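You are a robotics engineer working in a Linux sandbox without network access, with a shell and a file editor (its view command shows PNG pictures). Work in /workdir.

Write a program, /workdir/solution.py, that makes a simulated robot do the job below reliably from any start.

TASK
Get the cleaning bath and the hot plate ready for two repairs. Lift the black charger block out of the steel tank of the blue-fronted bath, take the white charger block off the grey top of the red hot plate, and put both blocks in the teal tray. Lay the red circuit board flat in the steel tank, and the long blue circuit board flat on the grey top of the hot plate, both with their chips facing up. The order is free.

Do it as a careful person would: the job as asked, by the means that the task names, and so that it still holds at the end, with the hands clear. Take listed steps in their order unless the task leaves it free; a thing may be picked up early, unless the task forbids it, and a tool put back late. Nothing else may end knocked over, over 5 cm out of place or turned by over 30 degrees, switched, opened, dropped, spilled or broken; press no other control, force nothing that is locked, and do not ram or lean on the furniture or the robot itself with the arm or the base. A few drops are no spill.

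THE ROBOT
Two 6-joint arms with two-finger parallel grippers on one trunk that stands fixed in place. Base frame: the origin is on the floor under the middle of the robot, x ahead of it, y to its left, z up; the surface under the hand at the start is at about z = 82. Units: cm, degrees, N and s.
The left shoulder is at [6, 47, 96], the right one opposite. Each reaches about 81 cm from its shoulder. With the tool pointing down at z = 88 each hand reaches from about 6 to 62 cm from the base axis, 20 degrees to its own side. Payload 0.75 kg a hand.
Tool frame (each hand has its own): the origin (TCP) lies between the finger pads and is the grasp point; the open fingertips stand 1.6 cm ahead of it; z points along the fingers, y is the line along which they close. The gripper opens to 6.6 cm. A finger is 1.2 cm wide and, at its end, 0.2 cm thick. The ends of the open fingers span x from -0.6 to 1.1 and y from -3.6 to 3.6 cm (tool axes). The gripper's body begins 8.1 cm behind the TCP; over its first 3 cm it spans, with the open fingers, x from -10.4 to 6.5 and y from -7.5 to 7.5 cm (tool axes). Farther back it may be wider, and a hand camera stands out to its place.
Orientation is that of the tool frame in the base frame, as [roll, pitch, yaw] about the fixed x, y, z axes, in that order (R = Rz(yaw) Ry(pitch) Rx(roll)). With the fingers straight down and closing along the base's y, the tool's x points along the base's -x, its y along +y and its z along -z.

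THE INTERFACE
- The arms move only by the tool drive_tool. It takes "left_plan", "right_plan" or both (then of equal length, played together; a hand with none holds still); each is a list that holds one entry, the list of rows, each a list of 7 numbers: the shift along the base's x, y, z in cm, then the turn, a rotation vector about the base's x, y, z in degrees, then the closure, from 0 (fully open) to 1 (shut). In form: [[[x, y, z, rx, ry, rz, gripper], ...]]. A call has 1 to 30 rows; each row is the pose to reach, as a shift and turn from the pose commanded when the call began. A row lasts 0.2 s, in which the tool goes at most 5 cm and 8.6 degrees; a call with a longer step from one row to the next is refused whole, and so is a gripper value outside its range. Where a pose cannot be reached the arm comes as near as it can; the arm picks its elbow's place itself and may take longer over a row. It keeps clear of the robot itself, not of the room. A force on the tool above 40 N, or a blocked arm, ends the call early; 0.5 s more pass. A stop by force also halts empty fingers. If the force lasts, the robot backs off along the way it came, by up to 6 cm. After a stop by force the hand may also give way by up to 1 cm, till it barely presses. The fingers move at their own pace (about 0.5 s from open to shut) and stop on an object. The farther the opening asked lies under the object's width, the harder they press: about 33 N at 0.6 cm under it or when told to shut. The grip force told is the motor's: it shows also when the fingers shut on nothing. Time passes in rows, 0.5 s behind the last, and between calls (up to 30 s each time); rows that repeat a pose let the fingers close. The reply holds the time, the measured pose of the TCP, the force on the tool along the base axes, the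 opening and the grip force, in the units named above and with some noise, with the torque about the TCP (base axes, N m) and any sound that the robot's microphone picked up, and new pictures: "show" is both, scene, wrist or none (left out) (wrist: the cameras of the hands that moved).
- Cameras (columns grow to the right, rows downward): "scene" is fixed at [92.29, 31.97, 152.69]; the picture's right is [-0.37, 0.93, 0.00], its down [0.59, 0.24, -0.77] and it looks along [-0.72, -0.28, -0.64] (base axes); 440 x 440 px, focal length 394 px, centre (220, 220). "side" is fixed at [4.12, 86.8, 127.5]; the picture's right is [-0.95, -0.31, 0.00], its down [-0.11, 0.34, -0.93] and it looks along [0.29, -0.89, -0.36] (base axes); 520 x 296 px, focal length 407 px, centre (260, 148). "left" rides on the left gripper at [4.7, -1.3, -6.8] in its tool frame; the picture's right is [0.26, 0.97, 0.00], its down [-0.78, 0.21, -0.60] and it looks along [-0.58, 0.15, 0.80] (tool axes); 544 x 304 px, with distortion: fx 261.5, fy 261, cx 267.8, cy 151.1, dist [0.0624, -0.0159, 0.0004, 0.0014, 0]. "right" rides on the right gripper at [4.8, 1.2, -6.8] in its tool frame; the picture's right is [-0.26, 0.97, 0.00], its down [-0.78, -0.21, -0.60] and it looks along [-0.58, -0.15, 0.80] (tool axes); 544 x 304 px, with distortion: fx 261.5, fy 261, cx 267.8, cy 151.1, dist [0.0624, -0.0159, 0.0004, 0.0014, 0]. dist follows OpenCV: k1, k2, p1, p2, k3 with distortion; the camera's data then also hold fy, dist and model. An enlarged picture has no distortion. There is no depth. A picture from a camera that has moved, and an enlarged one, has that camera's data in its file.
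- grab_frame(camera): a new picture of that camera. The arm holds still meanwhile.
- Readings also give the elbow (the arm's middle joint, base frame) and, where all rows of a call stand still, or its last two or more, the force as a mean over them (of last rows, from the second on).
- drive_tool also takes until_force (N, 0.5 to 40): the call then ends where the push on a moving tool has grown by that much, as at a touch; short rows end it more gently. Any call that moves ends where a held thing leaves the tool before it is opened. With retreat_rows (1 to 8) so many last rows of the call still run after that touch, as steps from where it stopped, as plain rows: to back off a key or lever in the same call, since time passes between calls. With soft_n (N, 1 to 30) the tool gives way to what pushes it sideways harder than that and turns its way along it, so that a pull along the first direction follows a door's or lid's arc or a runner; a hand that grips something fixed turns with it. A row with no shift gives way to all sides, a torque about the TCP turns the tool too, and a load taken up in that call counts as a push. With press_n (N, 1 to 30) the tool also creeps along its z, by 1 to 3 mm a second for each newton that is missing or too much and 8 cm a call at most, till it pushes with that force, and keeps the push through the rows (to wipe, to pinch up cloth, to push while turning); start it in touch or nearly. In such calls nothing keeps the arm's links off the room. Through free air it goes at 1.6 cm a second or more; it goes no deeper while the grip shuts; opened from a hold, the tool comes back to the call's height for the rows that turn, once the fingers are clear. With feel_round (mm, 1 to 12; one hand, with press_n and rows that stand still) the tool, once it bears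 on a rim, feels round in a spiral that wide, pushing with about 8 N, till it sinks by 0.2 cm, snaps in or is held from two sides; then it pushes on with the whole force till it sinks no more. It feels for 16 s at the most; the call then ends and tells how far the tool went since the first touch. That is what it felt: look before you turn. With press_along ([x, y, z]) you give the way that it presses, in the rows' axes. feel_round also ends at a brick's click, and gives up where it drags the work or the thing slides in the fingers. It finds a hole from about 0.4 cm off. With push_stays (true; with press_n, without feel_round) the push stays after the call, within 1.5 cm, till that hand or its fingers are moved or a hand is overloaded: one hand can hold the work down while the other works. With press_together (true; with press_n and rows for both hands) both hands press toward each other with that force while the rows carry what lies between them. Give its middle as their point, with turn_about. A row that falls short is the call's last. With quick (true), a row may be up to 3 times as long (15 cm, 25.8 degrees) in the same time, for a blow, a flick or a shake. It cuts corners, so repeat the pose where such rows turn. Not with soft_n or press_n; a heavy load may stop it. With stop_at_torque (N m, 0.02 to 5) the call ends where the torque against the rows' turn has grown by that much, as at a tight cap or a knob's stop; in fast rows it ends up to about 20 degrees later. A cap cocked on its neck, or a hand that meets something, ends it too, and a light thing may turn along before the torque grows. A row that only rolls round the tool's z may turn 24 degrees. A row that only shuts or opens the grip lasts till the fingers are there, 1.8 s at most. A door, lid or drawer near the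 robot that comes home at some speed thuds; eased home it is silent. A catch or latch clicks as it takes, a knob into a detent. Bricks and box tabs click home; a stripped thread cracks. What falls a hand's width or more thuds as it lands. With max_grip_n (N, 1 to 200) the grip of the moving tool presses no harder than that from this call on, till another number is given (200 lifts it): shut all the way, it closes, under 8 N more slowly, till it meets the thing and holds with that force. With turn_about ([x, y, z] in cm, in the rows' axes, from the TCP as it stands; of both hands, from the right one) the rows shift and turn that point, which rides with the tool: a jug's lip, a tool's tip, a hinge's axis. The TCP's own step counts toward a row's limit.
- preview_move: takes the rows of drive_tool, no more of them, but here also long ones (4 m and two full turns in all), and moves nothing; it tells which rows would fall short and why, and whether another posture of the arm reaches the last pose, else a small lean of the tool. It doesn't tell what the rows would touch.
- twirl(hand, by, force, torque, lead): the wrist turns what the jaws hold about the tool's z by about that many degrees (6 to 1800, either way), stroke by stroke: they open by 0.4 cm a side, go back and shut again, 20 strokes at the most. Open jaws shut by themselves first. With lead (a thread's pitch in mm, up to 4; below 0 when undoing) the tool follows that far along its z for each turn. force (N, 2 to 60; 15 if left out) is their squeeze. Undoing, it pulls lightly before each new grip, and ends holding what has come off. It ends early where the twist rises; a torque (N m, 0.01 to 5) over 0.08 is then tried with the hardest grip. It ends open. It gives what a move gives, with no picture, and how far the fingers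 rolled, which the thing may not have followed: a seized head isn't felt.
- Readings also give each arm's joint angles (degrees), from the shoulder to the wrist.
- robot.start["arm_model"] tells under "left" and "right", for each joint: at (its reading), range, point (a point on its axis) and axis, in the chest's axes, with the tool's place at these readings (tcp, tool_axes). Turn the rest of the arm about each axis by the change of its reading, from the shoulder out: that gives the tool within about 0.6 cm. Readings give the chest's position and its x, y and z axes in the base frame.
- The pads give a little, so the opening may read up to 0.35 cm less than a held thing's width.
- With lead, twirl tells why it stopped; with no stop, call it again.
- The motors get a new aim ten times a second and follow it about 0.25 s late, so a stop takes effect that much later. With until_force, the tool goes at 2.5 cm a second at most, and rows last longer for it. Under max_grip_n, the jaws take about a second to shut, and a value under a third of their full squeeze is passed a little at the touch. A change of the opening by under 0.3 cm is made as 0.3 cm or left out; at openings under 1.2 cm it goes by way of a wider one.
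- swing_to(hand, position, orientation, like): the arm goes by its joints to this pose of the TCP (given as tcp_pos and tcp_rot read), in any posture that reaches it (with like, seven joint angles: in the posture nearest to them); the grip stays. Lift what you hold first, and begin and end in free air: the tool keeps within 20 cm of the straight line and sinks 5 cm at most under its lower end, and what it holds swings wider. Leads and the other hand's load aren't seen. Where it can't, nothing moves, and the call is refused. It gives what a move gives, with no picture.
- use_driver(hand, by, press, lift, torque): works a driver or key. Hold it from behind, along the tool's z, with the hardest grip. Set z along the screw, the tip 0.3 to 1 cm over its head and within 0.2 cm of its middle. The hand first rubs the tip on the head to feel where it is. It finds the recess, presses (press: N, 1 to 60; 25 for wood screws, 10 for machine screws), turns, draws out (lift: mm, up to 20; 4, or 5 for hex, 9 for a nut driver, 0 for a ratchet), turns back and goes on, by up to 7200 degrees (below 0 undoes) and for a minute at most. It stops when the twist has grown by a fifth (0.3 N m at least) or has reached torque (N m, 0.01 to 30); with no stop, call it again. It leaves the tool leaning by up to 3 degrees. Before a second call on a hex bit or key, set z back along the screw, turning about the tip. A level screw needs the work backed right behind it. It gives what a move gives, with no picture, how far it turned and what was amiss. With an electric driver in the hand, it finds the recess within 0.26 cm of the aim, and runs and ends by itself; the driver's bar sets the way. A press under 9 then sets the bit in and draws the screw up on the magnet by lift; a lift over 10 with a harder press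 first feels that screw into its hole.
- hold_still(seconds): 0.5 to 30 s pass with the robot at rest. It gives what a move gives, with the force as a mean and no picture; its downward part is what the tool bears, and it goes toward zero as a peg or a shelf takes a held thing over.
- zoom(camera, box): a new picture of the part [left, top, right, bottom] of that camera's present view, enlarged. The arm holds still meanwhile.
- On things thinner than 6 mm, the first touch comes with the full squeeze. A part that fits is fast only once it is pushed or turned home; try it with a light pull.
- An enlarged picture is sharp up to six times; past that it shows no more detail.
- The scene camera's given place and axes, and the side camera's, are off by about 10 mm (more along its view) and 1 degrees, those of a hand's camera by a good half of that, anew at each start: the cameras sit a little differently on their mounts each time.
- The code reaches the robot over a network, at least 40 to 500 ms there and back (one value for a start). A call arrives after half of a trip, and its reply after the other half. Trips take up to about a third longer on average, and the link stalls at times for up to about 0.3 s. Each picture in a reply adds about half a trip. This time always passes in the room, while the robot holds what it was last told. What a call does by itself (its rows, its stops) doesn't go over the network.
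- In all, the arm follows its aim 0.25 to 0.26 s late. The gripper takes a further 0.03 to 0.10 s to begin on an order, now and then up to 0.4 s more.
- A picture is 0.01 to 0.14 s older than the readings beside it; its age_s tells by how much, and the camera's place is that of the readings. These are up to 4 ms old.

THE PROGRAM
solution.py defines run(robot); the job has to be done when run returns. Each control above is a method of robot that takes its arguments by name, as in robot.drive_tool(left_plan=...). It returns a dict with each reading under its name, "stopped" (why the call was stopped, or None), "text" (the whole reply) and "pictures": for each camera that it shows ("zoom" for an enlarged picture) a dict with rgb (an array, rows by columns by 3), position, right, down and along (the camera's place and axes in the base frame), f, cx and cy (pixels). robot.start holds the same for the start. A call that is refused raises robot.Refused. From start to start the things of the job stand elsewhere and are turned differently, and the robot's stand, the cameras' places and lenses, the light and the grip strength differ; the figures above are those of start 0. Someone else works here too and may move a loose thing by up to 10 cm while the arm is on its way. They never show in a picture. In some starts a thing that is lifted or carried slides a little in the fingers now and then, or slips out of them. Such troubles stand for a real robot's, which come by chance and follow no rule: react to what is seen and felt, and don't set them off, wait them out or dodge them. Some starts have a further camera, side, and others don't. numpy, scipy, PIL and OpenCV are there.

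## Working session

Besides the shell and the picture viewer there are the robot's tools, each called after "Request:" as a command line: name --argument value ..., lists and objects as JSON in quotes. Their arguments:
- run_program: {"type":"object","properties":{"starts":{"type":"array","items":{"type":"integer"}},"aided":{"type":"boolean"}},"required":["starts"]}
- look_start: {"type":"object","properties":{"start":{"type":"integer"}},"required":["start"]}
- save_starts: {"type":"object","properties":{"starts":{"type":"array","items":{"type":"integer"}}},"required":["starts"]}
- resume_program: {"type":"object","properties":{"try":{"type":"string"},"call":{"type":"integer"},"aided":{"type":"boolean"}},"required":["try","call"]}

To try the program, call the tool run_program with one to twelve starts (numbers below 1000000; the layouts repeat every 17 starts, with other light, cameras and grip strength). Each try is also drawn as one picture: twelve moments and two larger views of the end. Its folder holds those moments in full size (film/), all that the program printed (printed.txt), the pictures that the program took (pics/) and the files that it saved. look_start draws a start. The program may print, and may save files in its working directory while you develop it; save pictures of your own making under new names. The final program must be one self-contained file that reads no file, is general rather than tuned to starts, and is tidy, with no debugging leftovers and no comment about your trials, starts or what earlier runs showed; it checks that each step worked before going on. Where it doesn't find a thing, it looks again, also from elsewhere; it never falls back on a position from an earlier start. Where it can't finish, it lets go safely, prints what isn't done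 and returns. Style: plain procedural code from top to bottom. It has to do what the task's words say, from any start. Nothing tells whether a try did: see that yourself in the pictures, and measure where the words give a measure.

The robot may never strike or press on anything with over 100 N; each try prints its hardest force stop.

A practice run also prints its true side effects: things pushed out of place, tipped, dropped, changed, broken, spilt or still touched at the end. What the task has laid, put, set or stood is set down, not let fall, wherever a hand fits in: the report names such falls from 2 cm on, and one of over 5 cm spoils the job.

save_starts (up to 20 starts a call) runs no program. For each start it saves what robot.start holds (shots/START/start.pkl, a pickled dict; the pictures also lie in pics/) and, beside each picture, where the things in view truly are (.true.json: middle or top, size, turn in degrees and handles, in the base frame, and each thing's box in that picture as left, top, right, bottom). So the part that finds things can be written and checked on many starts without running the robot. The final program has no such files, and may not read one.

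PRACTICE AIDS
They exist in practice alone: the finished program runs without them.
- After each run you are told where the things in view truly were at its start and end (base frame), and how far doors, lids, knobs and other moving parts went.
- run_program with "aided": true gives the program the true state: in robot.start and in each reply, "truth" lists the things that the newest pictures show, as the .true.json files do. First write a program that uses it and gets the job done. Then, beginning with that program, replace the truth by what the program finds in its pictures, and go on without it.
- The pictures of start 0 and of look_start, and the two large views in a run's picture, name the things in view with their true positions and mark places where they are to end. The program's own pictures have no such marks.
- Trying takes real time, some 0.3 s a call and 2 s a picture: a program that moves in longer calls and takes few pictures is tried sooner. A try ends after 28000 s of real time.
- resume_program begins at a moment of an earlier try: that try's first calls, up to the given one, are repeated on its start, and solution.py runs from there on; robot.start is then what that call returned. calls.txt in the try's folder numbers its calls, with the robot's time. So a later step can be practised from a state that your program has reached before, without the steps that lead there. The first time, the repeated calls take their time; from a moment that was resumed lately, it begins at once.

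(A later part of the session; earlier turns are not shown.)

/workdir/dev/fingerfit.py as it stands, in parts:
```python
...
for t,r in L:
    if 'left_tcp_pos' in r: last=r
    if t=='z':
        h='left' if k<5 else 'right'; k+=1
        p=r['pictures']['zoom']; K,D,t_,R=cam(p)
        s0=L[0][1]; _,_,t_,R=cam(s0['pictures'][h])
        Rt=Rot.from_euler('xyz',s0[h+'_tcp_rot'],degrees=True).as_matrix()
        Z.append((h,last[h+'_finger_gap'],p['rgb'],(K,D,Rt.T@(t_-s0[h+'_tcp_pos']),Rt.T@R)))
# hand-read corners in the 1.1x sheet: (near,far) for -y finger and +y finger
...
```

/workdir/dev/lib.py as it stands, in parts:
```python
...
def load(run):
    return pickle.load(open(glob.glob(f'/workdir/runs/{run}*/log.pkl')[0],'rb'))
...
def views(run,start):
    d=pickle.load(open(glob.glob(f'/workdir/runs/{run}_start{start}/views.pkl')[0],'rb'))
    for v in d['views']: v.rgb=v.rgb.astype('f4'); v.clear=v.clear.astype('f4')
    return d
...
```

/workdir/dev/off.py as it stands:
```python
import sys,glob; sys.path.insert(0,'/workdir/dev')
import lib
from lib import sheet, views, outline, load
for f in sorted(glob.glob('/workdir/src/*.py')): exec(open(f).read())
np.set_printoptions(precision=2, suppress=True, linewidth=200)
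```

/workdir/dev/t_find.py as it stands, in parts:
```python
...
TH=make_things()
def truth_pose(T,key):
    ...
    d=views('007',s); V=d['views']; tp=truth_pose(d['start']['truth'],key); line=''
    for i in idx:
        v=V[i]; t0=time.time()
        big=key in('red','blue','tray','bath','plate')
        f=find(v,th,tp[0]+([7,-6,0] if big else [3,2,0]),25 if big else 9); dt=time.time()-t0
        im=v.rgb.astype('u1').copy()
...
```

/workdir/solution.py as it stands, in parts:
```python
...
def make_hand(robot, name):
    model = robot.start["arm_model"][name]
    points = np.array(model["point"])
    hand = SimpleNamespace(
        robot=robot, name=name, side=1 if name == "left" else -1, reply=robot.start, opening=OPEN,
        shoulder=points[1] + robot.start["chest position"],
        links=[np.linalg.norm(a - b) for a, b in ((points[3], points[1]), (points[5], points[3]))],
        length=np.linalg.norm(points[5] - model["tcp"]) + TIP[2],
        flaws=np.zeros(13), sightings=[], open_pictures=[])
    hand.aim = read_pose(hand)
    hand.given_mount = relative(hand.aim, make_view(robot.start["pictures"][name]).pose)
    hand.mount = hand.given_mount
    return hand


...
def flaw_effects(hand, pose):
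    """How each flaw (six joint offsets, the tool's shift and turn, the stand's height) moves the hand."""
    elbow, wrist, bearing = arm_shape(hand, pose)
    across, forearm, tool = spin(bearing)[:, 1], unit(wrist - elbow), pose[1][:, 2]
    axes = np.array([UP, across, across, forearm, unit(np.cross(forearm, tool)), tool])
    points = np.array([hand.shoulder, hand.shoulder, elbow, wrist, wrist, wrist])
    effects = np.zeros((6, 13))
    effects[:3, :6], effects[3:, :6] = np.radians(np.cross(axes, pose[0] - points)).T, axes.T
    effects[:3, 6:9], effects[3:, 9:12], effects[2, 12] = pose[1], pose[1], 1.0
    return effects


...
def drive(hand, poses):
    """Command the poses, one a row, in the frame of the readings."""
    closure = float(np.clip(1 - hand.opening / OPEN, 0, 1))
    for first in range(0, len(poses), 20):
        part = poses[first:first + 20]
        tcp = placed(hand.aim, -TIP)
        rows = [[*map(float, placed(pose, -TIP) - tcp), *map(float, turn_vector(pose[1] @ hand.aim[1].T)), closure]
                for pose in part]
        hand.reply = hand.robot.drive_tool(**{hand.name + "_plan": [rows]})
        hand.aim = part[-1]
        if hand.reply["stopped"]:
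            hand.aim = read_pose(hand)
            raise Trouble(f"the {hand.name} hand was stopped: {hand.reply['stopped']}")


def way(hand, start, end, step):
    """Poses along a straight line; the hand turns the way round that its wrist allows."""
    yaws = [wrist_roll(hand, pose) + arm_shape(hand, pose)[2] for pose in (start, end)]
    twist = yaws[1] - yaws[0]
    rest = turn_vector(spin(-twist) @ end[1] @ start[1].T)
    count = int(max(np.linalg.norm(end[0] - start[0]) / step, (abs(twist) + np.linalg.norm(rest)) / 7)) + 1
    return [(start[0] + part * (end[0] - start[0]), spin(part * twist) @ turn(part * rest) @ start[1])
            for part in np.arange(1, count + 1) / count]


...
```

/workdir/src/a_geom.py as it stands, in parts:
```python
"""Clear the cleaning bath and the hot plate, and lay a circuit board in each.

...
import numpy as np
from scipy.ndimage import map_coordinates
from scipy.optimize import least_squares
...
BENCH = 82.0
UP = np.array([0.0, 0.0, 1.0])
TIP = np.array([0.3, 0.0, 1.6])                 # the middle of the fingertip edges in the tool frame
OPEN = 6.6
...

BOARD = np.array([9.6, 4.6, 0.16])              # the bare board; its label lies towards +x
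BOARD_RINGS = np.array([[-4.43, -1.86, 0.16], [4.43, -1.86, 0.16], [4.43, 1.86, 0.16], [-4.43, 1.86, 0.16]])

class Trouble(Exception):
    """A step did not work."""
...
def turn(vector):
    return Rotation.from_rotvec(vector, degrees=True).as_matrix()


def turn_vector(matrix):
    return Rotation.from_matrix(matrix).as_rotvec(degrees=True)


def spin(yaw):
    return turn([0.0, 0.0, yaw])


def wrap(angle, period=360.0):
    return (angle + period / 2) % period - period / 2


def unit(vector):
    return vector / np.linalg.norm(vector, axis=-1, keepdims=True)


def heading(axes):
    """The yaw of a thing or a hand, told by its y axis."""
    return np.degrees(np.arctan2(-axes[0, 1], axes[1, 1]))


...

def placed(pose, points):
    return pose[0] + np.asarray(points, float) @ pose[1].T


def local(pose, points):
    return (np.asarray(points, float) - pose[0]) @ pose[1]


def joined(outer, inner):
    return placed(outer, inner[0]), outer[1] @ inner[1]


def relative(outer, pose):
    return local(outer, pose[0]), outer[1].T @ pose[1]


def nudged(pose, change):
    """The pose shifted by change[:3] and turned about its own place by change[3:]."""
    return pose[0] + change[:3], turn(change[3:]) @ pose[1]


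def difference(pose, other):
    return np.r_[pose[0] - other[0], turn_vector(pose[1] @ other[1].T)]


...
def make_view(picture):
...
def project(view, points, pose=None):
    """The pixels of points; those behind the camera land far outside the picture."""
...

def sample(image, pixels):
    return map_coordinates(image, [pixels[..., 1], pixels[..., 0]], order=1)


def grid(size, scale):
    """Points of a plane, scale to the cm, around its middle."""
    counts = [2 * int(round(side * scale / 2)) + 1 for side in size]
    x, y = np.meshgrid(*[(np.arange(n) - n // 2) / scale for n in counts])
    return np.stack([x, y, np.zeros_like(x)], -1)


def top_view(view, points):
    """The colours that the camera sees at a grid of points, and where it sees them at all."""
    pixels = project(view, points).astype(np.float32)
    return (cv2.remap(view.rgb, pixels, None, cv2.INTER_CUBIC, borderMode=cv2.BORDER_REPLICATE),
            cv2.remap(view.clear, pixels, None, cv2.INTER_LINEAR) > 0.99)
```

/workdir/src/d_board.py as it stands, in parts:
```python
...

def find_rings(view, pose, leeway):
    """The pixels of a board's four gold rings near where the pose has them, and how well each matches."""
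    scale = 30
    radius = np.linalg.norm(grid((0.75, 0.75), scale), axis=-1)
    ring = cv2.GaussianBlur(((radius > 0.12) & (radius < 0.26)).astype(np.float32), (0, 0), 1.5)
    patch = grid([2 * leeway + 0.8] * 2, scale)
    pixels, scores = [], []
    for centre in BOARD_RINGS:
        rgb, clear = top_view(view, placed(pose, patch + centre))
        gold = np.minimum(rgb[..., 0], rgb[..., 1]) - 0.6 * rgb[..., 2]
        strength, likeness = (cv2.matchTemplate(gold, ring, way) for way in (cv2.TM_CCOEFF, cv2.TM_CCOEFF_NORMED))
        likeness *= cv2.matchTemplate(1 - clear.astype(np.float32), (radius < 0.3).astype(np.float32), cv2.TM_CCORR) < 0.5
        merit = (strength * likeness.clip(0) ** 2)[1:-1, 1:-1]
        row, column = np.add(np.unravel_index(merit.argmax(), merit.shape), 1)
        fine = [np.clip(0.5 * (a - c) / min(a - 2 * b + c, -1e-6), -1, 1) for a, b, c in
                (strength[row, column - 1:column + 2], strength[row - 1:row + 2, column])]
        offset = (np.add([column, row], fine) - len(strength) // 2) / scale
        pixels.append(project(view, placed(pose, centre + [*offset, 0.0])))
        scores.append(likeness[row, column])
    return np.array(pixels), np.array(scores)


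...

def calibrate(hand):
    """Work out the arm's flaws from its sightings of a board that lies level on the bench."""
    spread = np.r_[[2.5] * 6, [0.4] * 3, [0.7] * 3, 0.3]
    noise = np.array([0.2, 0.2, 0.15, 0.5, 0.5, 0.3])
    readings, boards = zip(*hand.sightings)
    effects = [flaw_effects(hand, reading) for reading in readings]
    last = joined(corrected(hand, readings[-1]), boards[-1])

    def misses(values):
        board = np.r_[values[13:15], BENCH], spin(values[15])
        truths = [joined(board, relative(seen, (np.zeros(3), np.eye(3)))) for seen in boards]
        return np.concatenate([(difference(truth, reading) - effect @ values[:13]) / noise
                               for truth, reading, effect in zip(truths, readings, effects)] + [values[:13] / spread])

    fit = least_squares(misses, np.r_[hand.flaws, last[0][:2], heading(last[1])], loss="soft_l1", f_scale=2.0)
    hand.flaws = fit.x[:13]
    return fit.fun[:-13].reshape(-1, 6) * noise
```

View /tmp/a.png

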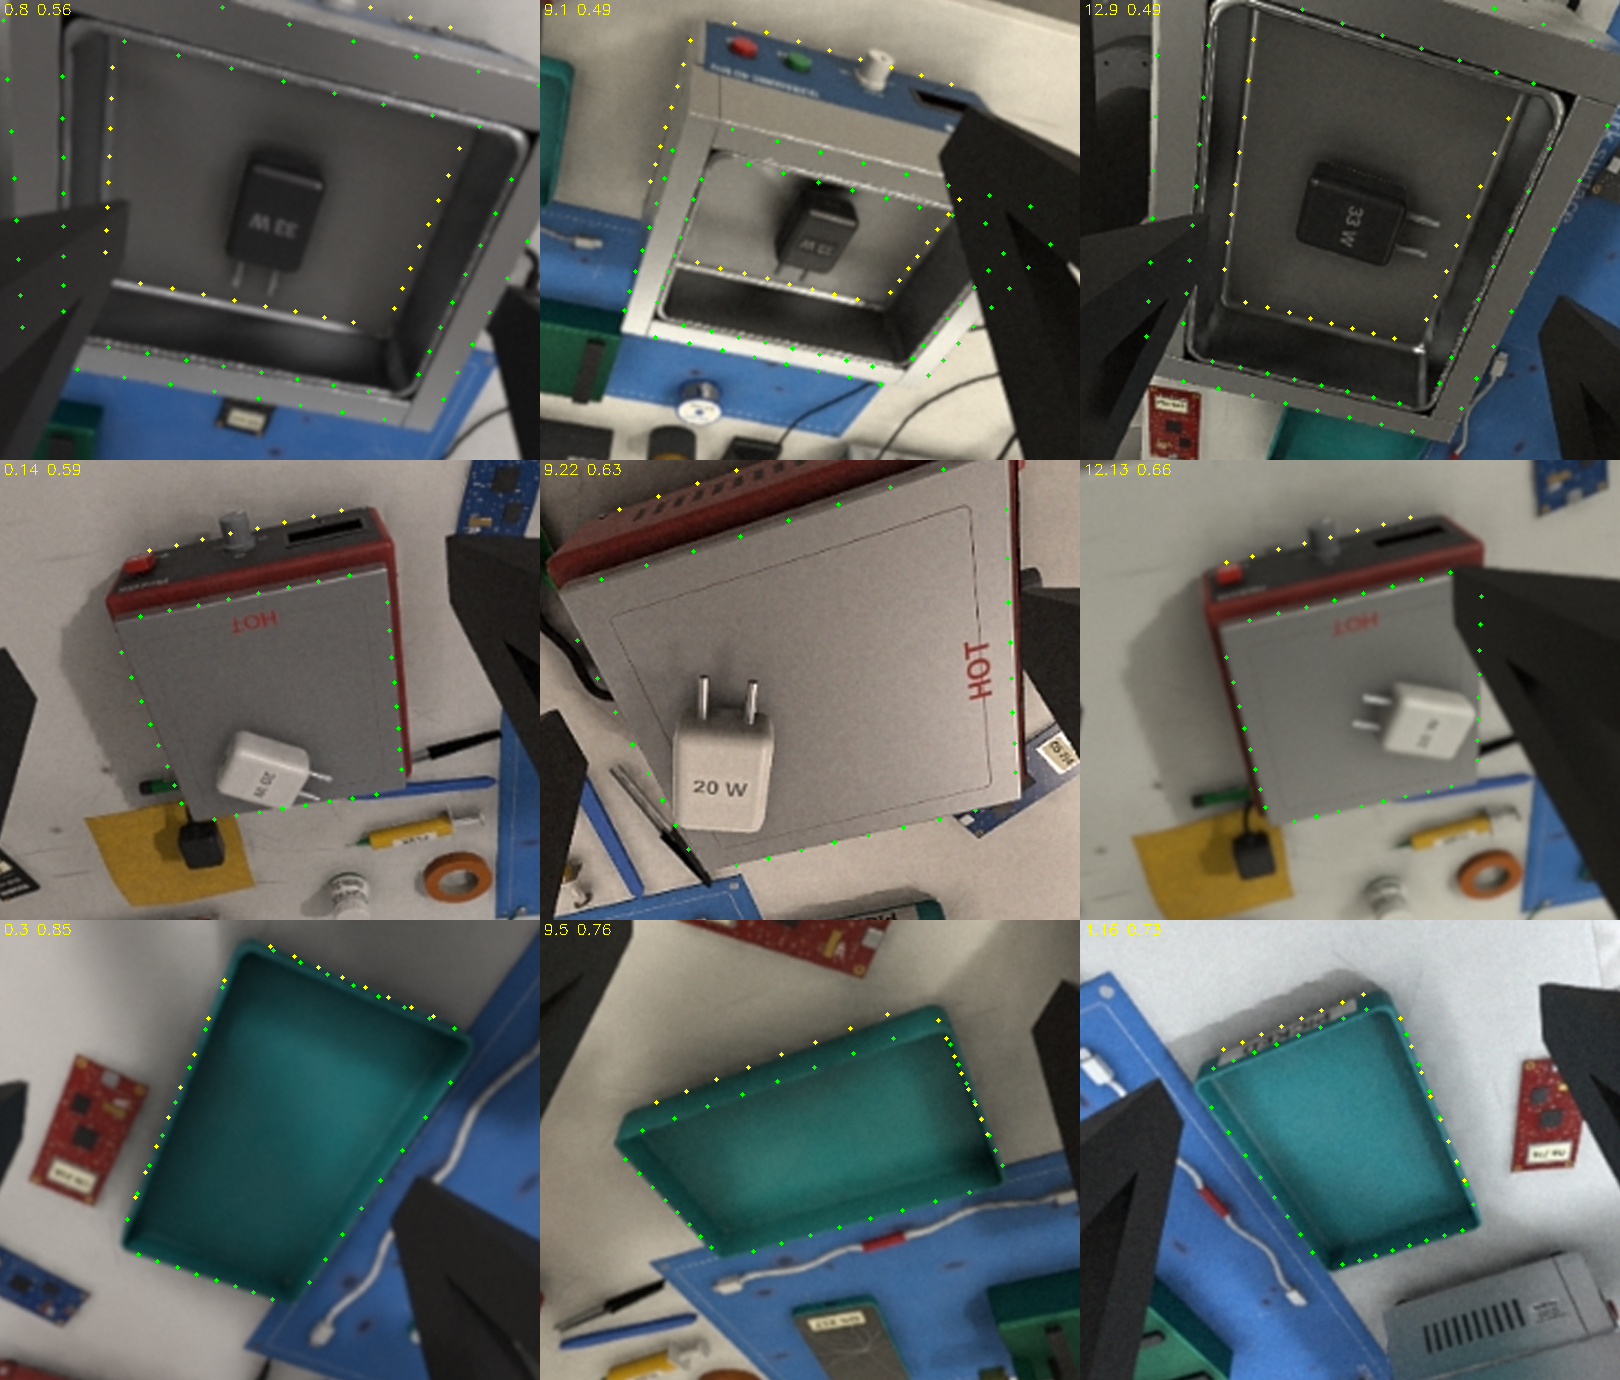

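```bash
cd /workdir && python3 - <<'E'
import re
a=open('src/a_geom.py').read()
a=a.replace('''BOARD = np.array([9.6, 4.6, 0.16])              # the bare board; its label lies towards +x
BOARD_RINGS =''','''WORK_AREA = (27.0, 46.0)                        # in x: between the bench's front edge and the tools behind
BOARD_RINGS =''')
a=a.replace("from scipy.ndimage import map_coordinates","from scipy.ndimage import map_coordinates, maximum_filter1d")
a=a.replace('''def placed(pose, points):''','''def inverse(pose):
    return -pose[0] @ pose[1], pose[1].T


def placed(pose, points):''')
open('src/a_geom.py','w').write(a)
E
cat > src/b_arm.py <<'E'


# ---------------------------------------------------------------- the arms

def make_hand(robot, name):
    model = robot.start["arm_model"][name]
    points = np.array(model["point"])
    hand = SimpleNamespace(
        robot=robot, name=name, side=1 if name == "left" else -1, reply=robot.start, opening=OPEN,
        shoulder=points[1] + robot.start["chest position"],
        links=[np.linalg.norm(a - b) for a, b in ((points[3], points[1]), (points[5], points[3]))],
        length=np.linalg.norm(points[5] - model["tcp"]) + TIP[2],
        flaws=np.zeros(13), load=None, grip=None)
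    hand.aim = hand.wish = read_pose(hand)
    hand.mount = hand.given_mount = relative(hand.aim, make_view(robot.start["pictures"][name]).pose)
    return hand


def read_pose(hand):
    axes = Rotation.from_euler("xyz", hand.reply[hand.name + "_tcp_rot"], degrees=True).as_matrix()
    return hand.reply[hand.name + "_tcp_pos"] + axes @ TIP, axes


def gap(hand):
    return hand.reply[hand.name + "_finger_gap"]


def bearing(hand, point):
    return np.degrees(np.arctan2(point[1] - hand.shoulder[1], point[0] - hand.shoulder[0]))


def arm_shape(hand, pose):
    """Elbow and wrist for a pose of the hand."""
    wrist = pose[0] - hand.length * pose[1][:, 2]
    out = wrist - hand.shoulder
    span, (upper, fore) = np.linalg.norm(out), hand.links
    rise = np.arcsin(out[2] / span) + np.arccos(np.clip((span ** 2 + upper ** 2 - fore ** 2) / (2 * span * upper), -1, 1))
    return hand.shoulder + upper * (np.cos(rise) * unit(out * [1, 1, 0]) + np.sin(rise) * UP), wrist


def wrist_roll(hand, pose):
    return wrap(heading(pose[1]) - bearing(hand, arm_shape(hand, pose)[1]))


def spare_reach(hand, pose):
    """How far the arm is from its limits at a pose, in cm or their like; below 0 it cannot get there."""
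    elbow, wrist = arm_shape(hand, pose)
    span, bend = np.linalg.norm(wrist - hand.shoulder), np.degrees(np.arccos(unit(wrist - elbow) @ pose[1][:, 2]))
    return min(sum(hand.links) - 1.5 - span, span - 22, (bend - 20) / 3, (120 - bend) / 3,
               (160 - abs(wrist_roll(hand, pose))) / 5)


def flaw_effects(hand, pose):
    """How each flaw (six joint offsets, the tool's shift and turn, the stand's height) moves the hand."""
    elbow, wrist = arm_shape(hand, pose)
    across, forearm, tool = spin(bearing(hand, wrist))[:, 1], unit(wrist - elbow), pose[1][:, 2]
    axes = np.array([UP, across, across, forearm, unit(np.cross(forearm, tool)), tool])
    points = np.array([hand.shoulder, hand.shoulder, elbow, wrist, wrist, wrist])
    effects = np.zeros((6, 13))
    effects[:3, :6], effects[3:, :6] = np.radians(np.cross(axes, pose[0] - points)).T, axes.T
    effects[:3, 6:9], effects[3:, 9:12], effects[2, 12] = pose[1], pose[1], 1.0
    return effects


def corrected(hand, pose):
    """The true pose of a hand that reads this one."""
    return nudged(pose, flaw_effects(hand, pose) @ hand.flaws)


def uncorrected(hand, pose):
    guess = nudged(pose, -flaw_effects(hand, pose) @ hand.flaws)
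    return nudged(pose, -flaw_effects(hand, guess) @ hand.flaws)


def hand_pose(hand):
    return corrected(hand, read_pose(hand))


def drive(hand, poses):
    """Command the poses, one a row, in the frame of the readings."""
    closure = float(np.clip(1 - hand.opening / OPEN, 0, 1))
    for first in range(0, len(poses), 30):
        part = poses[first:first + 30]
        tcp = placed(hand.aim, -TIP)
        rows = [[*map(float, placed(pose, -TIP) - tcp), *map(float, turn_vector(pose[1] @ hand.aim[1].T)), closure]
                for pose in part]
        hand.reply = hand.robot.drive_tool(**{hand.name + "_plan": [rows]})
        hand.aim = part[-1]
        if hand.reply["stopped"]:
            hand.aim, hand.wish = read_pose(hand), hand_pose(hand)
            raise Trouble(f"the {hand.name} hand was stopped: {hand.reply['stopped']}")


def way(hand, start, end, step):
    """Poses along a straight line; the hand turns the way round that its wrist allows."""
    yaws = [wrist_roll(hand, pose) + bearing(hand, arm_shape(hand, pose)[1]) for pose in (start, end)]
    twist = yaws[1] - yaws[0]
    rest = turn_vector(spin(-twist) @ end[1] @ start[1].T)
    count = int(max(np.linalg.norm(end[0] - start[0]) / step, (abs(twist) + np.linalg.norm(rest)) / 7)) + 1
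    return [(start[0] + part * (end[0] - start[0]), spin(part * twist) @ turn(part * rest) @ start[1])
            for part in np.arange(1, count + 1) / count]


def move(hand, waypoints, step=2.5):
    poses = [hand.aim]
    for pose in waypoints:
        poses += way(hand, poses[-1], uncorrected(hand, pose), step)
    hand.wish = waypoints[-1]
    drive(hand, poses[1:] + poses[-1:])


def steer(hand, pose, step=0.5):
    """Go on to a pose nearby, making up for how far the soft joints have left the hand off the last one."""
    poses = way(hand, hand.aim, nudged(hand.aim, difference(pose, hand_pose(hand))), step)
    hand.wish = pose
    drive(hand, poses + poses[-1:])


def set_opening(hand, opening):
    if opening != hand.opening:
        hand.opening = opening
        drive(hand, [hand.aim] * 4)


# ---------------------------------------------------------------- the hand cameras

def finger_edges():
    """Points along the three straight edges that outline each open fingertip, and the edges' directions."""
    edges = []
    for side in (-1, 1):
        near, far = (np.array([x, side * (OPEN / 2 - 0.012), 0.0]) for x in (0.49, -0.49))
        back = near + [0.0, side * 0.22, 0.0]
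        own = [(far + [-0.877, side * 0.245, -2.5], far), (far, near), (back, back + [0.52, side * 1.08, -2.5])]
        edges += own if side < 0 else [edge[::-1] for edge in own]
    parts = np.linspace(0.08, 0.92, 12)
    return (np.array([start + part * (end - start) for start, end in edges for part in parts]),
            np.array([end - start for start, end in edges for _ in parts]))


def find_mount(hand, views):
    """Find how the camera sits on the hand from the outline of the open fingers; tells what share of it fits."""
    view, (points, runs) = views[0], finger_edges()
    bright = cv2.GaussianBlur(np.max([each.rgb.max(2) for each in views], axis=0), (0, 0), 0.8)
    along = project(view, points + 0.01 * runs, hand.given_mount) - project(view, points, hand.given_mount)
    normals = unit(np.c_[-along[:, 1], along[:, 0]])
    steps = np.arange(-2.0, 2.01, 0.1)
    shifts = np.stack(np.meshgrid(steps, steps, steps[::3]), -1).reshape(-1, 1, 3)
    pixels = project(view, points - shifts, hand.given_mount)
    outside, inside = (sample(bright, pixels + side * 2.5 * normals) + 20 for side in (1, -1))
    contrast = np.minimum(np.log(outside / inside), 0.6).mean(1)
    change = np.r_[shifts[contrast.argmax(), 0], 0.0, 0.0, 0.0]
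    for width in (4, 3, 2):
        offsets = np.arange(-width, width + 0.01, 0.1)
        pixels = project(view, points, nudged(hand.given_mount, change))
        slope = np.gradient(sample(bright, pixels[:, None] + offsets[:, None] * normals[:, None], 3), axis=1)
        found, sharp = pixels + offsets[slope.argmax(1), None] * normals, slope.max(1) > 0.4

        def misses(change):
            off = project(view, points, nudged(hand.given_mount, change)) - found
            return np.r_[(off * normals).sum(1)[sharp], 0.8 * change[3:]]

        fit = least_squares(misses, change, loss="cauchy", f_scale=0.4)
        change = fit.x
    hand.mount = nudged(hand.given_mount, change)
    return np.sum(abs(fit.fun[:-3]) < 0.7) / len(points)


def free_of_fingers(hand, view):
    """1 where the fingers and their load leave the picture free."""
    clear = np.ones(view.rgb.shape[:2], np.uint8)
    rows, columns = clear.shape
    shapes = [project(view, local(hand.grip, hand.load.points * 1.15), hand.mount)] if hand.load else []
    for side in (-1, 1):
        corners = [[x, side * (gap(hand) / 2 - 0.1 + y), -height] for height, xs, ys in
                   ((-0.1, (-0.6, 0.6), (0.0, 0.45)), (5.0, (-2.4, 1.7), (0.3, 2.7))) for x in xs for y in ys]
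        seen = local(hand.mount, corners)
        pixels = seen[:, :2] / seen[:, 2:] * view.focal + view.centre
        shapes += [np.vstack([pixels, project(view, corners[:4], hand.mount)]),
                   np.vstack([pixels[4:], [[columns * (side > 0), rows], [pixels[4, 0], 1.2 * rows]]])]
    for shape in shapes:
        cv2.fillConvexPoly(clear, cv2.convexHull(shape[shape[:, 0] != -999].astype(np.int32)), 0)
    return clear.astype(np.float32)


def look(hand):
    view = make_view(hand.robot.grab_frame(camera=hand.name)["pictures"][hand.name])
    view.reading = joined(view.pose, inverse(hand.given_mount))
    return put_right(hand, view)


def put_right(hand, view):
    """Give a view the camera's true place, as far as it is known by now."""
    view.pose = joined(corrected(hand, view.reading), hand.mount)
    view.clear = free_of_fingers(hand, view)
    return view
E
sed -i 's/^def sample(image, pixels):/def sample(image, pixels, order=1):/; s/pixels\[..., 0\]\], order=1)/pixels[..., 0]], order=order)/' src/a_geom.py
cat > src/c_find.py <<'E'


# ---------------------------------------------------------------- the things

def outline(length, width, height, shown=0, count=8):
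    """Points along a level rectangle, as rows (x, y, z, edge direction, normal of the face that shows them).

    They are always in sight (shown 0), only from outside (1), or only from inside (-1).
    """
    rows = []
    for yaw, reach, run in ((0, length, width), (90, width, length), (180, length, width), (270, width, length)):
        out, along = spin(yaw)[:2, :2].T
        rows += [[*(out * reach / 2 + along * run * part), height, yaw + 90, *(shown * out)]
                 for part in np.linspace(-0.38, 0.38, count)]
    return np.array(rows)


def area(xs, ys, zs, normal=(0, 0)):
    """Rows like those of outline for a grid of points."""
    return np.array([[x, y, z, 0, *normal] for x in xs for y in ys for z in zs], float)


def walls(length, width, thickness, top):
    x, y = (length - thickness) / 2, (width - thickness) / 2
    return [block for side in (-1, 1) for block in ((side * x, 0, thickness, width, top), (0, side * y, length, thickness, top))]


def make_thing(name, size, blocks, edges, patches, sure, marks=(), yaws=180, floor=None):
    """What is known of a thing; its pose, once found, is that of the middle of its underside.

    blocks   the room it takes, as (x, y, length, width, top)
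    edges    where it shows edges
    patches  (points, tint, share of them that must have it)
    marks    (points, tint) that speak for it
    sure     the likeness from which a match counts
    yaws     how far it may be turned either way
    floor    length, width and height of the surface that takes other things
    """
    points = [[x + u * length, y + v * width, z] for x, y, length, width, top in blocks
              for u in np.linspace(-0.5, 0.5, 7) for v in np.linspace(-0.5, 0.5, 5) for z in (0, top)]
    return SimpleNamespace(name=name, size=np.array(size), blocks=np.array(blocks, float), points=np.array(points),
                           edges=np.vstack(edges), patches=patches, marks=marks, sure=sure, yaws=yaws, floor=floor,
                           pose=None, goal=None)


def make_charger(name, body, lettering):
    top = area((-1.6, -1.0, 1.0, 1.6), (-1.1, 0, 1.1), [2.6])
    return make_thing(
        name, (5.2, 4.0, 2.6), [(0, 0, 5.2, 4.0, 2.6), (3.45, 0, 1.7, 2.2, 1.6)],
        [outline(5.1, 3.9, 2.4, -1), outline(5.0, 3.8, 2.5, 1, 3), outline(5.1, 3.9, 0.2, 1),
         area(np.linspace(3.1, 4.0, 4), (-0.9, 0.9), [1.3])],
        [(top, body, 0.75), (top, "plain", 0.7)], 0.52, [(area([0], np.linspace(-0.9, 0.9, 7), [2.6]), lettering)])


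def make_board(name, colour):
    bare = np.vstack([area(np.linspace(-3.6, 1.6, 6), (-1.9, 1.9), [0.16]), area((-3.4, 1.4), (-1, 0, 1), [0.16])])
    return make_thing(name, (9.6, 4.6, 0.5), [(0, 0, 9.6, 4.6, 0.5)], [outline(9.6, 4.6, 0.16, count=10)],
                      [(bare, colour, 0.5)], 0.72, [(area((2.5, 3.5), (-1.2, -0.2, 0.8), [0.16]), "lighter")])


def make_things():
    things = SimpleNamespace(
        black=make_charger("black charger", "dark", "lighter"), white=make_charger("white charger", "pale", "darker"),
        red=make_board("red board", "red"), blue=make_board("blue board", "blue"),
        tray=make_thing(
            "tray", (13.0, 20.0, 2.6), walls(13, 20, 0.5, 2.6),
            [outline(13, 20, 2.6, -1), outline(12.6, 19.6, 2.6, 1, 4), outline(12.6, 19.6, 0.1, 1)],
            [(outline(12, 19, 2.5), "teal", 0.7), (outline(8, 14, 0.3), "teal", 0.3)], 0.6, yaws=90, floor=(13.0, 20.0, 0.4)),
        bath=make_thing(
            "bath", (17.5, 21.5, 14.6), walls(17.5, 21.5, 2.3, 14.6) + [(0, 0, 17.5, 21.5, 9.2), (-9.7, 0, 2.4, 19, 6.5)],
            [outline(17.5, 21.5, 14.4), outline(14.0, 17.8, 14.4), outline(12.8, 16.8, 9.3, -1), outline(17.3, 21.3, 0.9, 1)],
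            [(outline(16, 20, 14.4), "grey", 0.7), (area([-8.8], np.linspace(-8, 8, 9), (2.5, 7), (-1, 0)), "blue", 0.4)],
            0.38, yaws=42, floor=(13.2, 17.2, 9.2)),
        plate=make_thing(
            "hot plate", (18.0, 17.0, 9.2), [(0, 0, 18, 17, 7.4), (0, 0, 16.4, 15.4, 9.2), (-10, 0, 2.6, 16, 5.5)],
            [outline(16.4, 15.4, 9.2, -1), outline(16.4, 15.4, 8.4, 1), outline(18, 17, 0.6, 1)],
            [(outline(13, 12, 9.2), "grey", 0.7), (outline(17.6, 16.6, 7.1, 1), "red", 0.3)],
            0.42, yaws=42, floor=(16.4, 15.4, 9.2)))
    things.black.goal = things.white.goal = things.tray
    things.red.goal, things.blue.goal = things.bath, things.plate
    return things


def is_board(thing):
    return thing.size[2] < 1


def within(holder, points, margin=0.0):
    return np.all(abs(local(holder.pose, points)[..., :2]) < np.array(holder.floor[:2]) / 2 - margin, axis=-1)


def ground(things, points):
    """The height of the surface that a small thing would lie on at each point."""
    heights = np.full(np.shape(points)[:-1], BENCH)
    for holder in (things.tray, things.bath, things.plate):
        if holder.pose:
            heights = np.where(within(holder, points), BENCH + holder.floor[2], heights)
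    return heights


def settle(things, thing, pose):
    """Note a thing's new pose; what lies in it has come along."""
    for other in vars(things).values():
        if thing.floor and thing.pose and other.goal and other.pose and within(thing, other.pose[0]):
            other.pose = joined(pose, relative(thing.pose, other.pose))
    thing.pose = pose


# ---------------------------------------------------------------- finding things in pictures

def tints(rgb, bright, scale):
    """Where a top view has each tint."""
    red, green, blue = cv2.split(cv2.GaussianBlur(rgb.clip(0), (0, 0), 1.2) + 4)
    level = np.log(green + 20)
    fine, middling, coarse = (cv2.GaussianBlur(level, (0, 0), width * scale) for width in (0.1, 0.25, 0.7))
    grey = np.maximum.reduce([red, green, blue]) < 1.4 * np.minimum.reduce([red, green, blue])
    return dict(red=(red > 1.3 * green) & (red > 1.3 * blue), blue=(blue > 1.15 * green) & (blue > 1.3 * red),
                teal=(green > 1.35 * red) & (blue < 1.3 * green) & (blue > 0.75 * green), grey=grey,
                dark=green < 0.42 * bright, pale=grey & (green > 0.6 * bright),
                plain=cv2.morphologyEx(fine, cv2.MORPH_GRADIENT, np.ones((5, 5))) < 0.12,
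                lighter=((middling - coarse) / 0.05).clip(-1, 1), darker=((coarse - middling) / 0.035).clip(-1, 1))


def edge_field(rgb, blur):
    """Edges as complex numbers: twice their direction, and a size of 1 along the middle of a clear one."""
    level = cv2.GaussianBlur(np.log(rgb.clip(0) + 20), (0, 0), blur)
    down, across = np.gradient(level * blur, axis=(0, 1))
    power, cosine, sine = (cv2.GaussianBlur(part.mean(2), (0, 0), 0.6 * blur) for part in
                           (down ** 2 + across ** 2, down ** 2 - across ** 2, -2 * down * across))
    return (cosine + 1j * sine) / (cv2.dilate(power, np.ones([int(4 * blur) | 1] * 2)) + 0.012 ** 2)


def make_plan(view, thing, spots):
    """The view as from straight above, at the height of the thing's top, with its tints and edges."""
    radius = np.linalg.norm(thing.size[:2]) / 2
    scale = max(36 / radius, 4.0)
    middle = (spots.max(0) + spots.min(0)) / 2 + thing.size[2] * UP
    points = middle + grid(np.ptp(spots, axis=0)[:2] + 2 * (1.3 * radius + thing.size[2]), scale)
    rgb, clear = top_view(view, points)
    return SimpleNamespace(
        camera=view.pose[0], corner=points[0, 0], scale=scale,
        clear=cv2.erode(clear.astype(np.uint8), np.ones((5, 5)), borderValue=0) > 0,
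        layers=dict(tints(rgb, np.percentile(view.rgb[..., 1], 92), scale),
                    rough=edge_field(rgb, radius * scale / 14), sharp=edge_field(rgb, 1.6)))


def read_off(plans, layer, rows, spots, yaw):
    """For a thing at each spot: the sum of a layer over its points, how many are seen, and how many should be."""
    axes, sums = spin(yaw), np.zeros((3, len(spots)))
    normals = rows[:, 4:] @ axes[:2, :2].T
    for plan in plans:
        x, y, z = (np.float32(plan.camera[i] - spots[:, i, None]) - np.float32(rows[:, :3] @ axes[i]) for i in range(3))
        shown = x * normals[:, 0] + y * normals[:, 1] >= 0
        stretch = plan.scale * (plan.camera[2] - plan.corner[2]) / z
        column, row = ((plan.scale * (plan.camera[i] - plan.corner[i]) + 0.5 - offset * stretch)
                       .astype(int).clip(0, plan.clear.shape[1 - i] - 1) for i, offset in enumerate((x, y)))
        seen, values = shown & plan.clear[row, column], plan.layers[layer][row, column]
        if np.iscomplexobj(values):
            values = (values * np.exp(-2j * np.radians(rows[:, 3] + yaw))).real
        sums += (values * seen).sum(1), seen.sum(1), shown.sum(1)
    return sums


def likeness(plans, layer, thing, spots, yaw):
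    """How much the views look like the thing at each spot, and what share of its edges they show."""
    total, seen, shown = read_off(plans, layer, thing.edges, spots, yaw)
    score = total / (0.7 * seen + 0.3 * shown)
    for rows, tint in thing.marks:
        score += 0.2 * read_off(plans, tint, rows, spots, yaw)[0] / len(rows) / len(plans)
    for rows, tint, share in thing.patches:
        total, count, _ = read_off(plans, tint, rows, spots, yaw)
        score *= np.minimum((total + 1) / (share * count + 1), 1)
    return score, seen / shown


def find(views, things, thing, centre, reach):
    """The best match for a thing that stands within reach of centre."""
    radius = np.linalg.norm(thing.size[:2]) / 2
    everywhere = grid([2 * reach] * 2, 12 / radius).reshape(-1, 3) + centre
    everywhere[:, 2] = ground(things, everywhere) if thing.goal else BENCH
    yaws = np.arange(-thing.yaws, thing.yaws, 6)
    best = SimpleNamespace(score=0.0, share=0.0, pose=None)
    for height in np.unique(everywhere[:, 2]):
        spots = everywhere[everywhere[:, 2] == height]
        plans = [make_plan(view, thing, spots) for view in views]
        rows, tint, _ = thing.patches[0]
        total, seen, shown = read_off(plans, tint, rows, spots, 0)
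        spots = spots[(total >= 0.25 * seen) & (seen >= 0.2 * shown)]
        scores = np.array([likeness(plans, "rough", thing, spots, yaw)[0] for yaw in yaws])
        for _ in range(5 if len(spots) else 0):
            turned, index = np.unravel_index(scores.argmax(), scores.shape)
            scores[np.ix_(abs(wrap(yaws - yaws[turned])) < 15, np.linalg.norm(spots - spots[index], axis=1) < radius / 4)] = -1
            near = grid([radius / 4] * 2, plans[0].scale).reshape(-1, 3) + spots[index]
            for yaw in yaws[turned] + np.arange(-6, 7):
                score, share = likeness(plans, "sharp", thing, near, yaw)
                top = score.argmax()
                if score[top] > best.score:
                    best = SimpleNamespace(score=score[top], share=share[top], pose=(near[top], spin(yaw)))
    return best
E
python3 - <<'E'
s=open('/workdir/src/d_board.py').read()
s=s[s.index('def find_rings'):s.index('def calibrate')]
s='\n\n'+s+'''def fit_flaws(hand, sightings):
    """Work out the arm's flaws from sightings of one level board; tells how far the worst of them is off."""
    spread = np.r_[[2.5] * 6, [0.4] * 3, [0.7] * 3, 0.3]
    noise = np.array([0.2, 0.2, 0.15, 0.5, 0.5, 0.3])
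    effects = [flaw_effects(hand, reading) for reading, _ in sightings]
    last = joined(corrected(hand, sightings[-1][0]), sightings[-1][1])

    def misses(values):
        board = np.r_[values[13:15], BENCH], spin(values[15])
        return np.concatenate([(difference(joined(board, inverse(seen)), reading) - effect @ values[:13]) / noise
                               for (reading, seen), effect in zip(sightings, effects)] + [values[:13] / spread])

    fit = least_squares(misses, np.r_[hand.flaws, last[0][:2], heading(last[1])], loss="soft_l1", f_scale=2.0)
    hand.flaws = fit.x[:13]
    return abs(fit.fun[:-13]).max()
'''
open('/workdir/src/d_board.py','w').write(s)
E
cat src/d_board.py | head -20
sed -i 's/f=find(v,th,/f=find([v],TH,th,/' dev/t_find.py
python3 - <<'E'
s=open('/workdir/dev/t_find.py').read()
s=s.replace("    for i in idx:\n","""    for k in ('bath','plate','tray'):
        p=truth_pose(d['start']['truth'],k); getattr(TH,k).pose=(p[0],spin(p[1]))
    for i in idx:
""")
open('/workdir/dev/t_find.py','w').write(s)
E
for k in black white plate bath; do echo $k; python3 dev/t_find.py $k; cp /tmp/a.png /tmp/f_$k.png; done
```

```text
def find_rings(view, pose, leeway):
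    """The pixels of a board's four gold rings near where the pose has them, and how well each matches."""
    scale = 30
    radius = np.linalg.norm(grid((0.75, 0.75), scale), axis=-1)
    ring = cv2.GaussianBlur(((radius > 0.12) & (radius < 0.26)).astype(np.float32), (0, 0), 1.5)
    patch = grid([2 * leeway + 0.8] * 2, scale)
    pixels, scores = [], []
    for centre in BOARD_RINGS:
        rgb, clear = top_view(view, placed(pose, patch + centre))
        gold = np.minimum(rgb[..., 0], rgb[..., 1]) - 0.6 * rgb[..., 2]
        strength, likeness = (cv2.matchTemplate(gold, ring, way) for way in (cv2.TM_CCOEFF, cv2.TM_CCOEFF_NORMED))
        likeness *= cv2.matchTemplate(1 - clear.astype(np.float32), (radius < 0.3).astype(np.float32), cv2.TM_CCORR) < 0.5
        merit = (strength * likeness.clip(0) ** 2)[1:-1, 1:-1]
        row, column = np.add(np.unravel_index(merit.argmax(), merit.shape), 1)
        fine = [np.clip(0.5 * (a - c) / min(a - 2 * b + c, -1e-6), -1, 1) for a, b, c in
                (strength[row, column - 1:column + 2], strength[row - 1:row + 2, column])]
        offset = (np.add([column, row], fine) - len(strength) // 2) / scale
        pixels.append(project(view, placed(pose, centre + [*offset, 0.0])))
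black
0  | 0.69 1.0  -0.7  0.7 -180| 0.37 0.4   6.6  6.1 -175| 0.80 1.0  -0.8  0.5    0| 0.81 1.0  -0.6  0.7    1| 0.64 1.0  -0.7  0.3    5| 0.65 1.0  -0.8  0.4    0| 0.76 1.0  -0.6  0.7    1| 0.22 0.7   8.3 -7.4 -153| 0.32 1.0   9.3 -4.2  -29 0.2s
4  | 0.63 1.0   0.5 -0.1   -2| 0.65 1.0   0.3 -0.0 -178| 0.72 1.0   0.3 -0.2   -2| 0.77 1.0   0.3  0.2    1| 0.62 1.0   0.3 -0.3    4| 0.60 1.0   0.1 -0.3   -2| 0.75 1.0   0.3 -0.0    0| 0.24 0.4   4.0 -6.9   38| 0.48 0.3  -5.9  6.0  162 0.3s
7  | 0.59 1.0  -1.4 -1.8    0| 0.61 1.0  -1.3 -1.7   -3| 0.74 1.0  -1.3 -1.6   -5| 0.76 1.0  -1.0 -1.6   -2| 0.63 1.0  -1.1 -1.8   -3| 0.60 1.0  -1.1 -1.6   -4| 0.73 1.0  -0.9 -1.4   -2| 0.21 0.2   1.9 -7.4  -89| 0.47 0.7  11.6  9.2 -176 0.2s
9  | 0.57 1.0  -0.0 -0.5    2| 0.57 1.0   8.9  4.3   -2| 0.74 1.0   0.2 -0.2   -2| 0.74 1.0   0.3 -0.1    0| 0.63 1.0   0.4 -0.4    2| 0.66 1.0  -0.0  0.1   -2| 0.74 1.0   0.3  0.2   -1| 0.14 0.5   6.9  1.1    8| 0.49 0.4   0.4  1.0   95 0.3s
12 | 0.64 1.0  -0.0 -0.0 -180| 0.66 0.9   0.4 -0.0   -4| 0.73 1.0  -0.0 -0.0   -1| 0.75 1.0  -0.0  0.3    0| 0.63 1.0   0.1 -0.0    2| 0.64 1.0  -0.0 -0.0   -3| 0.72 1.0   0.1  0.1    2| 0.27 0.9   9.9 -6.5  117| 0.34 0.4  -6.2 -2.7  -24 0.2s
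15 | 0.56 0.8  -1.6 -1.6   -4| 0.66 1.0  -0.9 -1.4  172| 0.75 1.0  -1.2 -1.0   -6| 0.78 1.0  -1.0 -0.7   -3| 0.67 1.0  -1.0 -1.1    1| 0.63 1.0  -1.1 -0.7   -6| 0.70 1.0  -0.7 -0.6   -2| 0.53 0.3  -0.0 -1.0   -3| 0.56 1.0  -0.0 -1.1   -3 0.5s
white
0  | 0.54 0.4   8.1  4.1    1| 0.67 1.0  -0.8  0.6    4| 0.25 0.6   5.7 -2.9   90| 0.56 0.9  -0.1  0.3    1| 0.71 1.0  -0.7  0.7    2| 0.73 1.0  -0.6  0.8    2| 0.48 0.3  -0.3  0.5   -2| 0.72 0.9  -0.6  0.7    1| 0.73 1.0  -0.6  0.7    0 0.7s
4  | 0.50 1.0   0.6  0.6    4| 0.53 1.0   0.6  0.5  178| 0.34 0.5   7.6 -4.6  -25| 0.39 0.4   1.0  0.4    5| 0.49 1.0   0.6  0.6    3| 0.72 1.0   0.5  0.6    1| 0.56 0.5   7.9 10.2 -136| 0.47 1.0   0.6  0.5    7| 0.41 1.0  -5.5 -3.9    7 0.7s
7  | 0.36 0.7  -0.8 -4.5   76| 0.51 1.0   2.5 -2.2   -8| 0.41 0.6  12.4  9.2 -124| 0.40 1.0   6.8  2.2   48| 0.62 1.0   2.0 -1.1   -2| 0.45 1.0   1.5 -0.4   -2| 0.43 1.0   8.2  2.7   49| 0.63 0.6   1.9 -0.5   -2| 0.55 0.7   1.5  0.4   -3 0.6s
9  | 0.55 1.0   0.4  1.1   -1| 0.63 1.0   0.5  1.1   -1| 0.26 0.5  -5.7  8.1   37| 0.58 0.8   0.8  0.8   -3| 0.62 1.0   0.4  0.9   -2| 0.77 1.0   0.2  0.6    2| 0.69 0.7   0.3  1.0   -1| 0.54 1.0   0.4  0.8   -3| 0.60 0.8   0.4  0.5    2 0.5s
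12 | 0.75 1.0  -1.6  1.5   -3| 0.92 1.0  -2.0  0.6   -2| 0.31 0.5   5.0 10.3 -151| 0.48 0.7  -1.8  0.2    2| 0.31 0.6  -6.2  3.5  114| 0.58 1.0  -0.6  2.5    5| 0.82 0.7  -0.8  1.9   -1| 0.41 0.3  -3.9  3.3  113| 0.56 1.0  -0.4  2.1    0 0.6s
15 | 0.72 1.0  -2.0  0.9   -2| 0.76 1.0  -1.8  0.2    2| 0.72 0.8  -1.6  0.3    1| 0.79 0.7  -1.6  0.2    0| 0.85 0.7  -1.8  1.1 -179| 0.42 0.6  -1.7  1.5   -5| 0.84 1.0  -1.6  1.2    0| 0.52 0.3  -1.6  1.1 -179| 0.37 1.0   2.0  9.5  102 0.6s
plate
0  | 0.62 0.6  -0.7  0.7    0| 0.56 1.0  -0.7  1.0    0| 0.61 0.6  -1.0  0.2   -1| 0.32 0.3 -17.5  5.6    3| 0.63 0.9  -0.5  0.4    0| 0.31 0.7  -0.7 -2.7   -6| 0.51 0.7  -0.8  0.7    2| 0.50 0.4  -1.0  0.2   -3| 0.27 0.4   7.0-20.7    3 0.1s
4  | 0.58 0.9   0.8  1.0    0| 0.61 0.7   0.8  0.4    0| 0.19 0.7  26.9 15.9    0| 0.44 0.3   0.8 -0.1   -1| 0.55 0.5   0.3  0.7    0| 0.48 0.3 -15.9  0.7    0| 0.53 0.8   0.8  0.7    1| 0.59 0.6   1.0  0.4   -1| 0.29 0.3  -9.5  0.9   -6 0.1s
7  | 0.51 0.6   2.6 -2.1   -5| 0.53 1.0   1.6 -1.6   -3| 0.53 0.5   0.5 -1.9   -5| 0.26 0.4   1.1  5.9   -5| 0.69 0.8  -0.5 -1.9   -6| 0.45 0.3 -15.4  0.7   -5| 0.45 0.8   1.6 -0.1   -3| 0.57 0.7  -0.5 -0.8   -5| 0.32 0.3  -9.8 -0.3    0 0.1s
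9  | 0.52 0.8   0.3  1.0    2| 0.60 1.0   0.6  0.8    2| 0.56 0.5   0.5  0.9    2| 0.33 0.4  -3.6  1.0    4| 0.72 1.0   0.6  1.0    1| 0.33 0.9  23.3-14.5    1| 0.56 0.8   0.3  0.7    2| 0.51 0.5  -0.3  0.7    0| 0.24 0.5  25.8-14.3    2 0.1s
12 | 0.67 0.8  -1.5  1.5   -2| 0.64 0.8  -2.0  1.5   -1| 0.37 0.4   2.4 -0.3   -2| 0.38 0.3  -1.8  5.1    0| 0.68 0.6  -1.8  0.2   -3| 0.56 0.6  -1.3  2.0   -2| 0.52 0.4   0.0-16.8    1| 0.54 0.5  -0.8  1.5   -1| 0.35 0.4  -1.0  1.5    1 0.1s
15 | 0.68 0.9  -2.0  1.0    0| 0.69 0.8  -2.0  0.2    0| 0.27 0.6  24.8  8.7    0| 0.40 0.4  -1.8  0.7   -1| 0.70 0.7  -1.8  0.4    0| 0.35 0.9  21.2-14.5    0| 0.45 0.8   0.3  1.2    0| 0.39 0.5  -1.3  0.7    1| 0.29 0.4  -1.8 -1.1   -6 0.1s
bath
0  | 0.54 0.8  -0.6  0.8    3| 0.35 0.7  -0.7 -0.9    0| 0.27 0.5  22.9-20.8    0| 0.16 0.7  -0.4-25.7   -2| 0.23 0.6  -8.2-29.1    0| 0.44 0.6  -2.6  0.3    0| 0.47 0.6  -0.7  0.4    2| 0.40 0.6  -0.8  0.3    4| 0.46 0.5  -0.7  0.3    0 0.2s
4  | 0.45 0.6   0.8  0.0    3| 0.45 0.7   0.3 -0.1    2| 0.29 0.3   0.1 -0.1    6| 0.41 0.3   0.2 -0.1    0| 0.21 0.3 -12.1-30.3   -1| 0.38 0.6  -1.4 -0.2    1| 0.46 0.7   0.3  0.0    1| 0.45 0.6   0.1 -0.2    4| 0.43 0.4   0.5 -0.4    0 0.2s
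7  | 0.48 0.7  -1.3 -2.1   -2| 0.43 0.6  -1.3 -1.5    0| 0.28 0.2  -1.5 -1.8    0| 0.25 0.2  -2.6 -1.3    0| 0.17 0.6 -15.4-13.1   13| 0.50 0.6  -1.3 -1.6   -2| 0.46 0.8  -1.1 -1.9   -3| 0.39 0.6  -1.1 -1.8   -2| 0.42 0.5  -1.1 -1.6   -3 0.1s
9  | 0.44 0.7   0.3 -0.9    1| 0.43 0.8   0.1 -0.6    1| 0.29 0.4   0.3 -0.4    0| 0.24 0.7  -4.1-23.2   -5| 0.19 0.3  -7.8 -0.6    4| 0.40 0.6  -1.8 -0.4   -1| 0.44 0.6   0.3 -0.2   -1| 0.42 0.6   0.1 -0.4    1| 0.50 0.5   0.6  0.0    0 0.1s
12 | 0.35 0.7   0.1  0.1   -1| 0.33 0.7   0.3 -0.4    0| 0.27 0.2   0.6 -0.1    1| 0.22 0.7   4.0-19.0    5| 0.23 0.5 -10.9-28.7   -8| 0.38 0.7  -2.1  0.1    2| 0.47 0.7  -0.2  0.4   -1| 0.43 0.6  -0.4  0.3    0| 0.48 0.5   0.3  0.3    2 0.1s
15 | 0.35 0.6  -1.3 -1.9    1| 0.40 0.8  -1.1 -1.3   -3| 0.35 0.4  -0.2 -1.4   -3| 0.36 0.3  -0.4 -0.6   -4| 0.33 0.5  -0.7 -1.4   -2| 0.52 0.6  -1.3 -1.1   -3| 0.50 0.7  -1.1 -1.0   -3| 0.42 0.6  -1.2 -0.8   -1| 0.42 0.4  -1.1 -0.9   -5 0.1s
```

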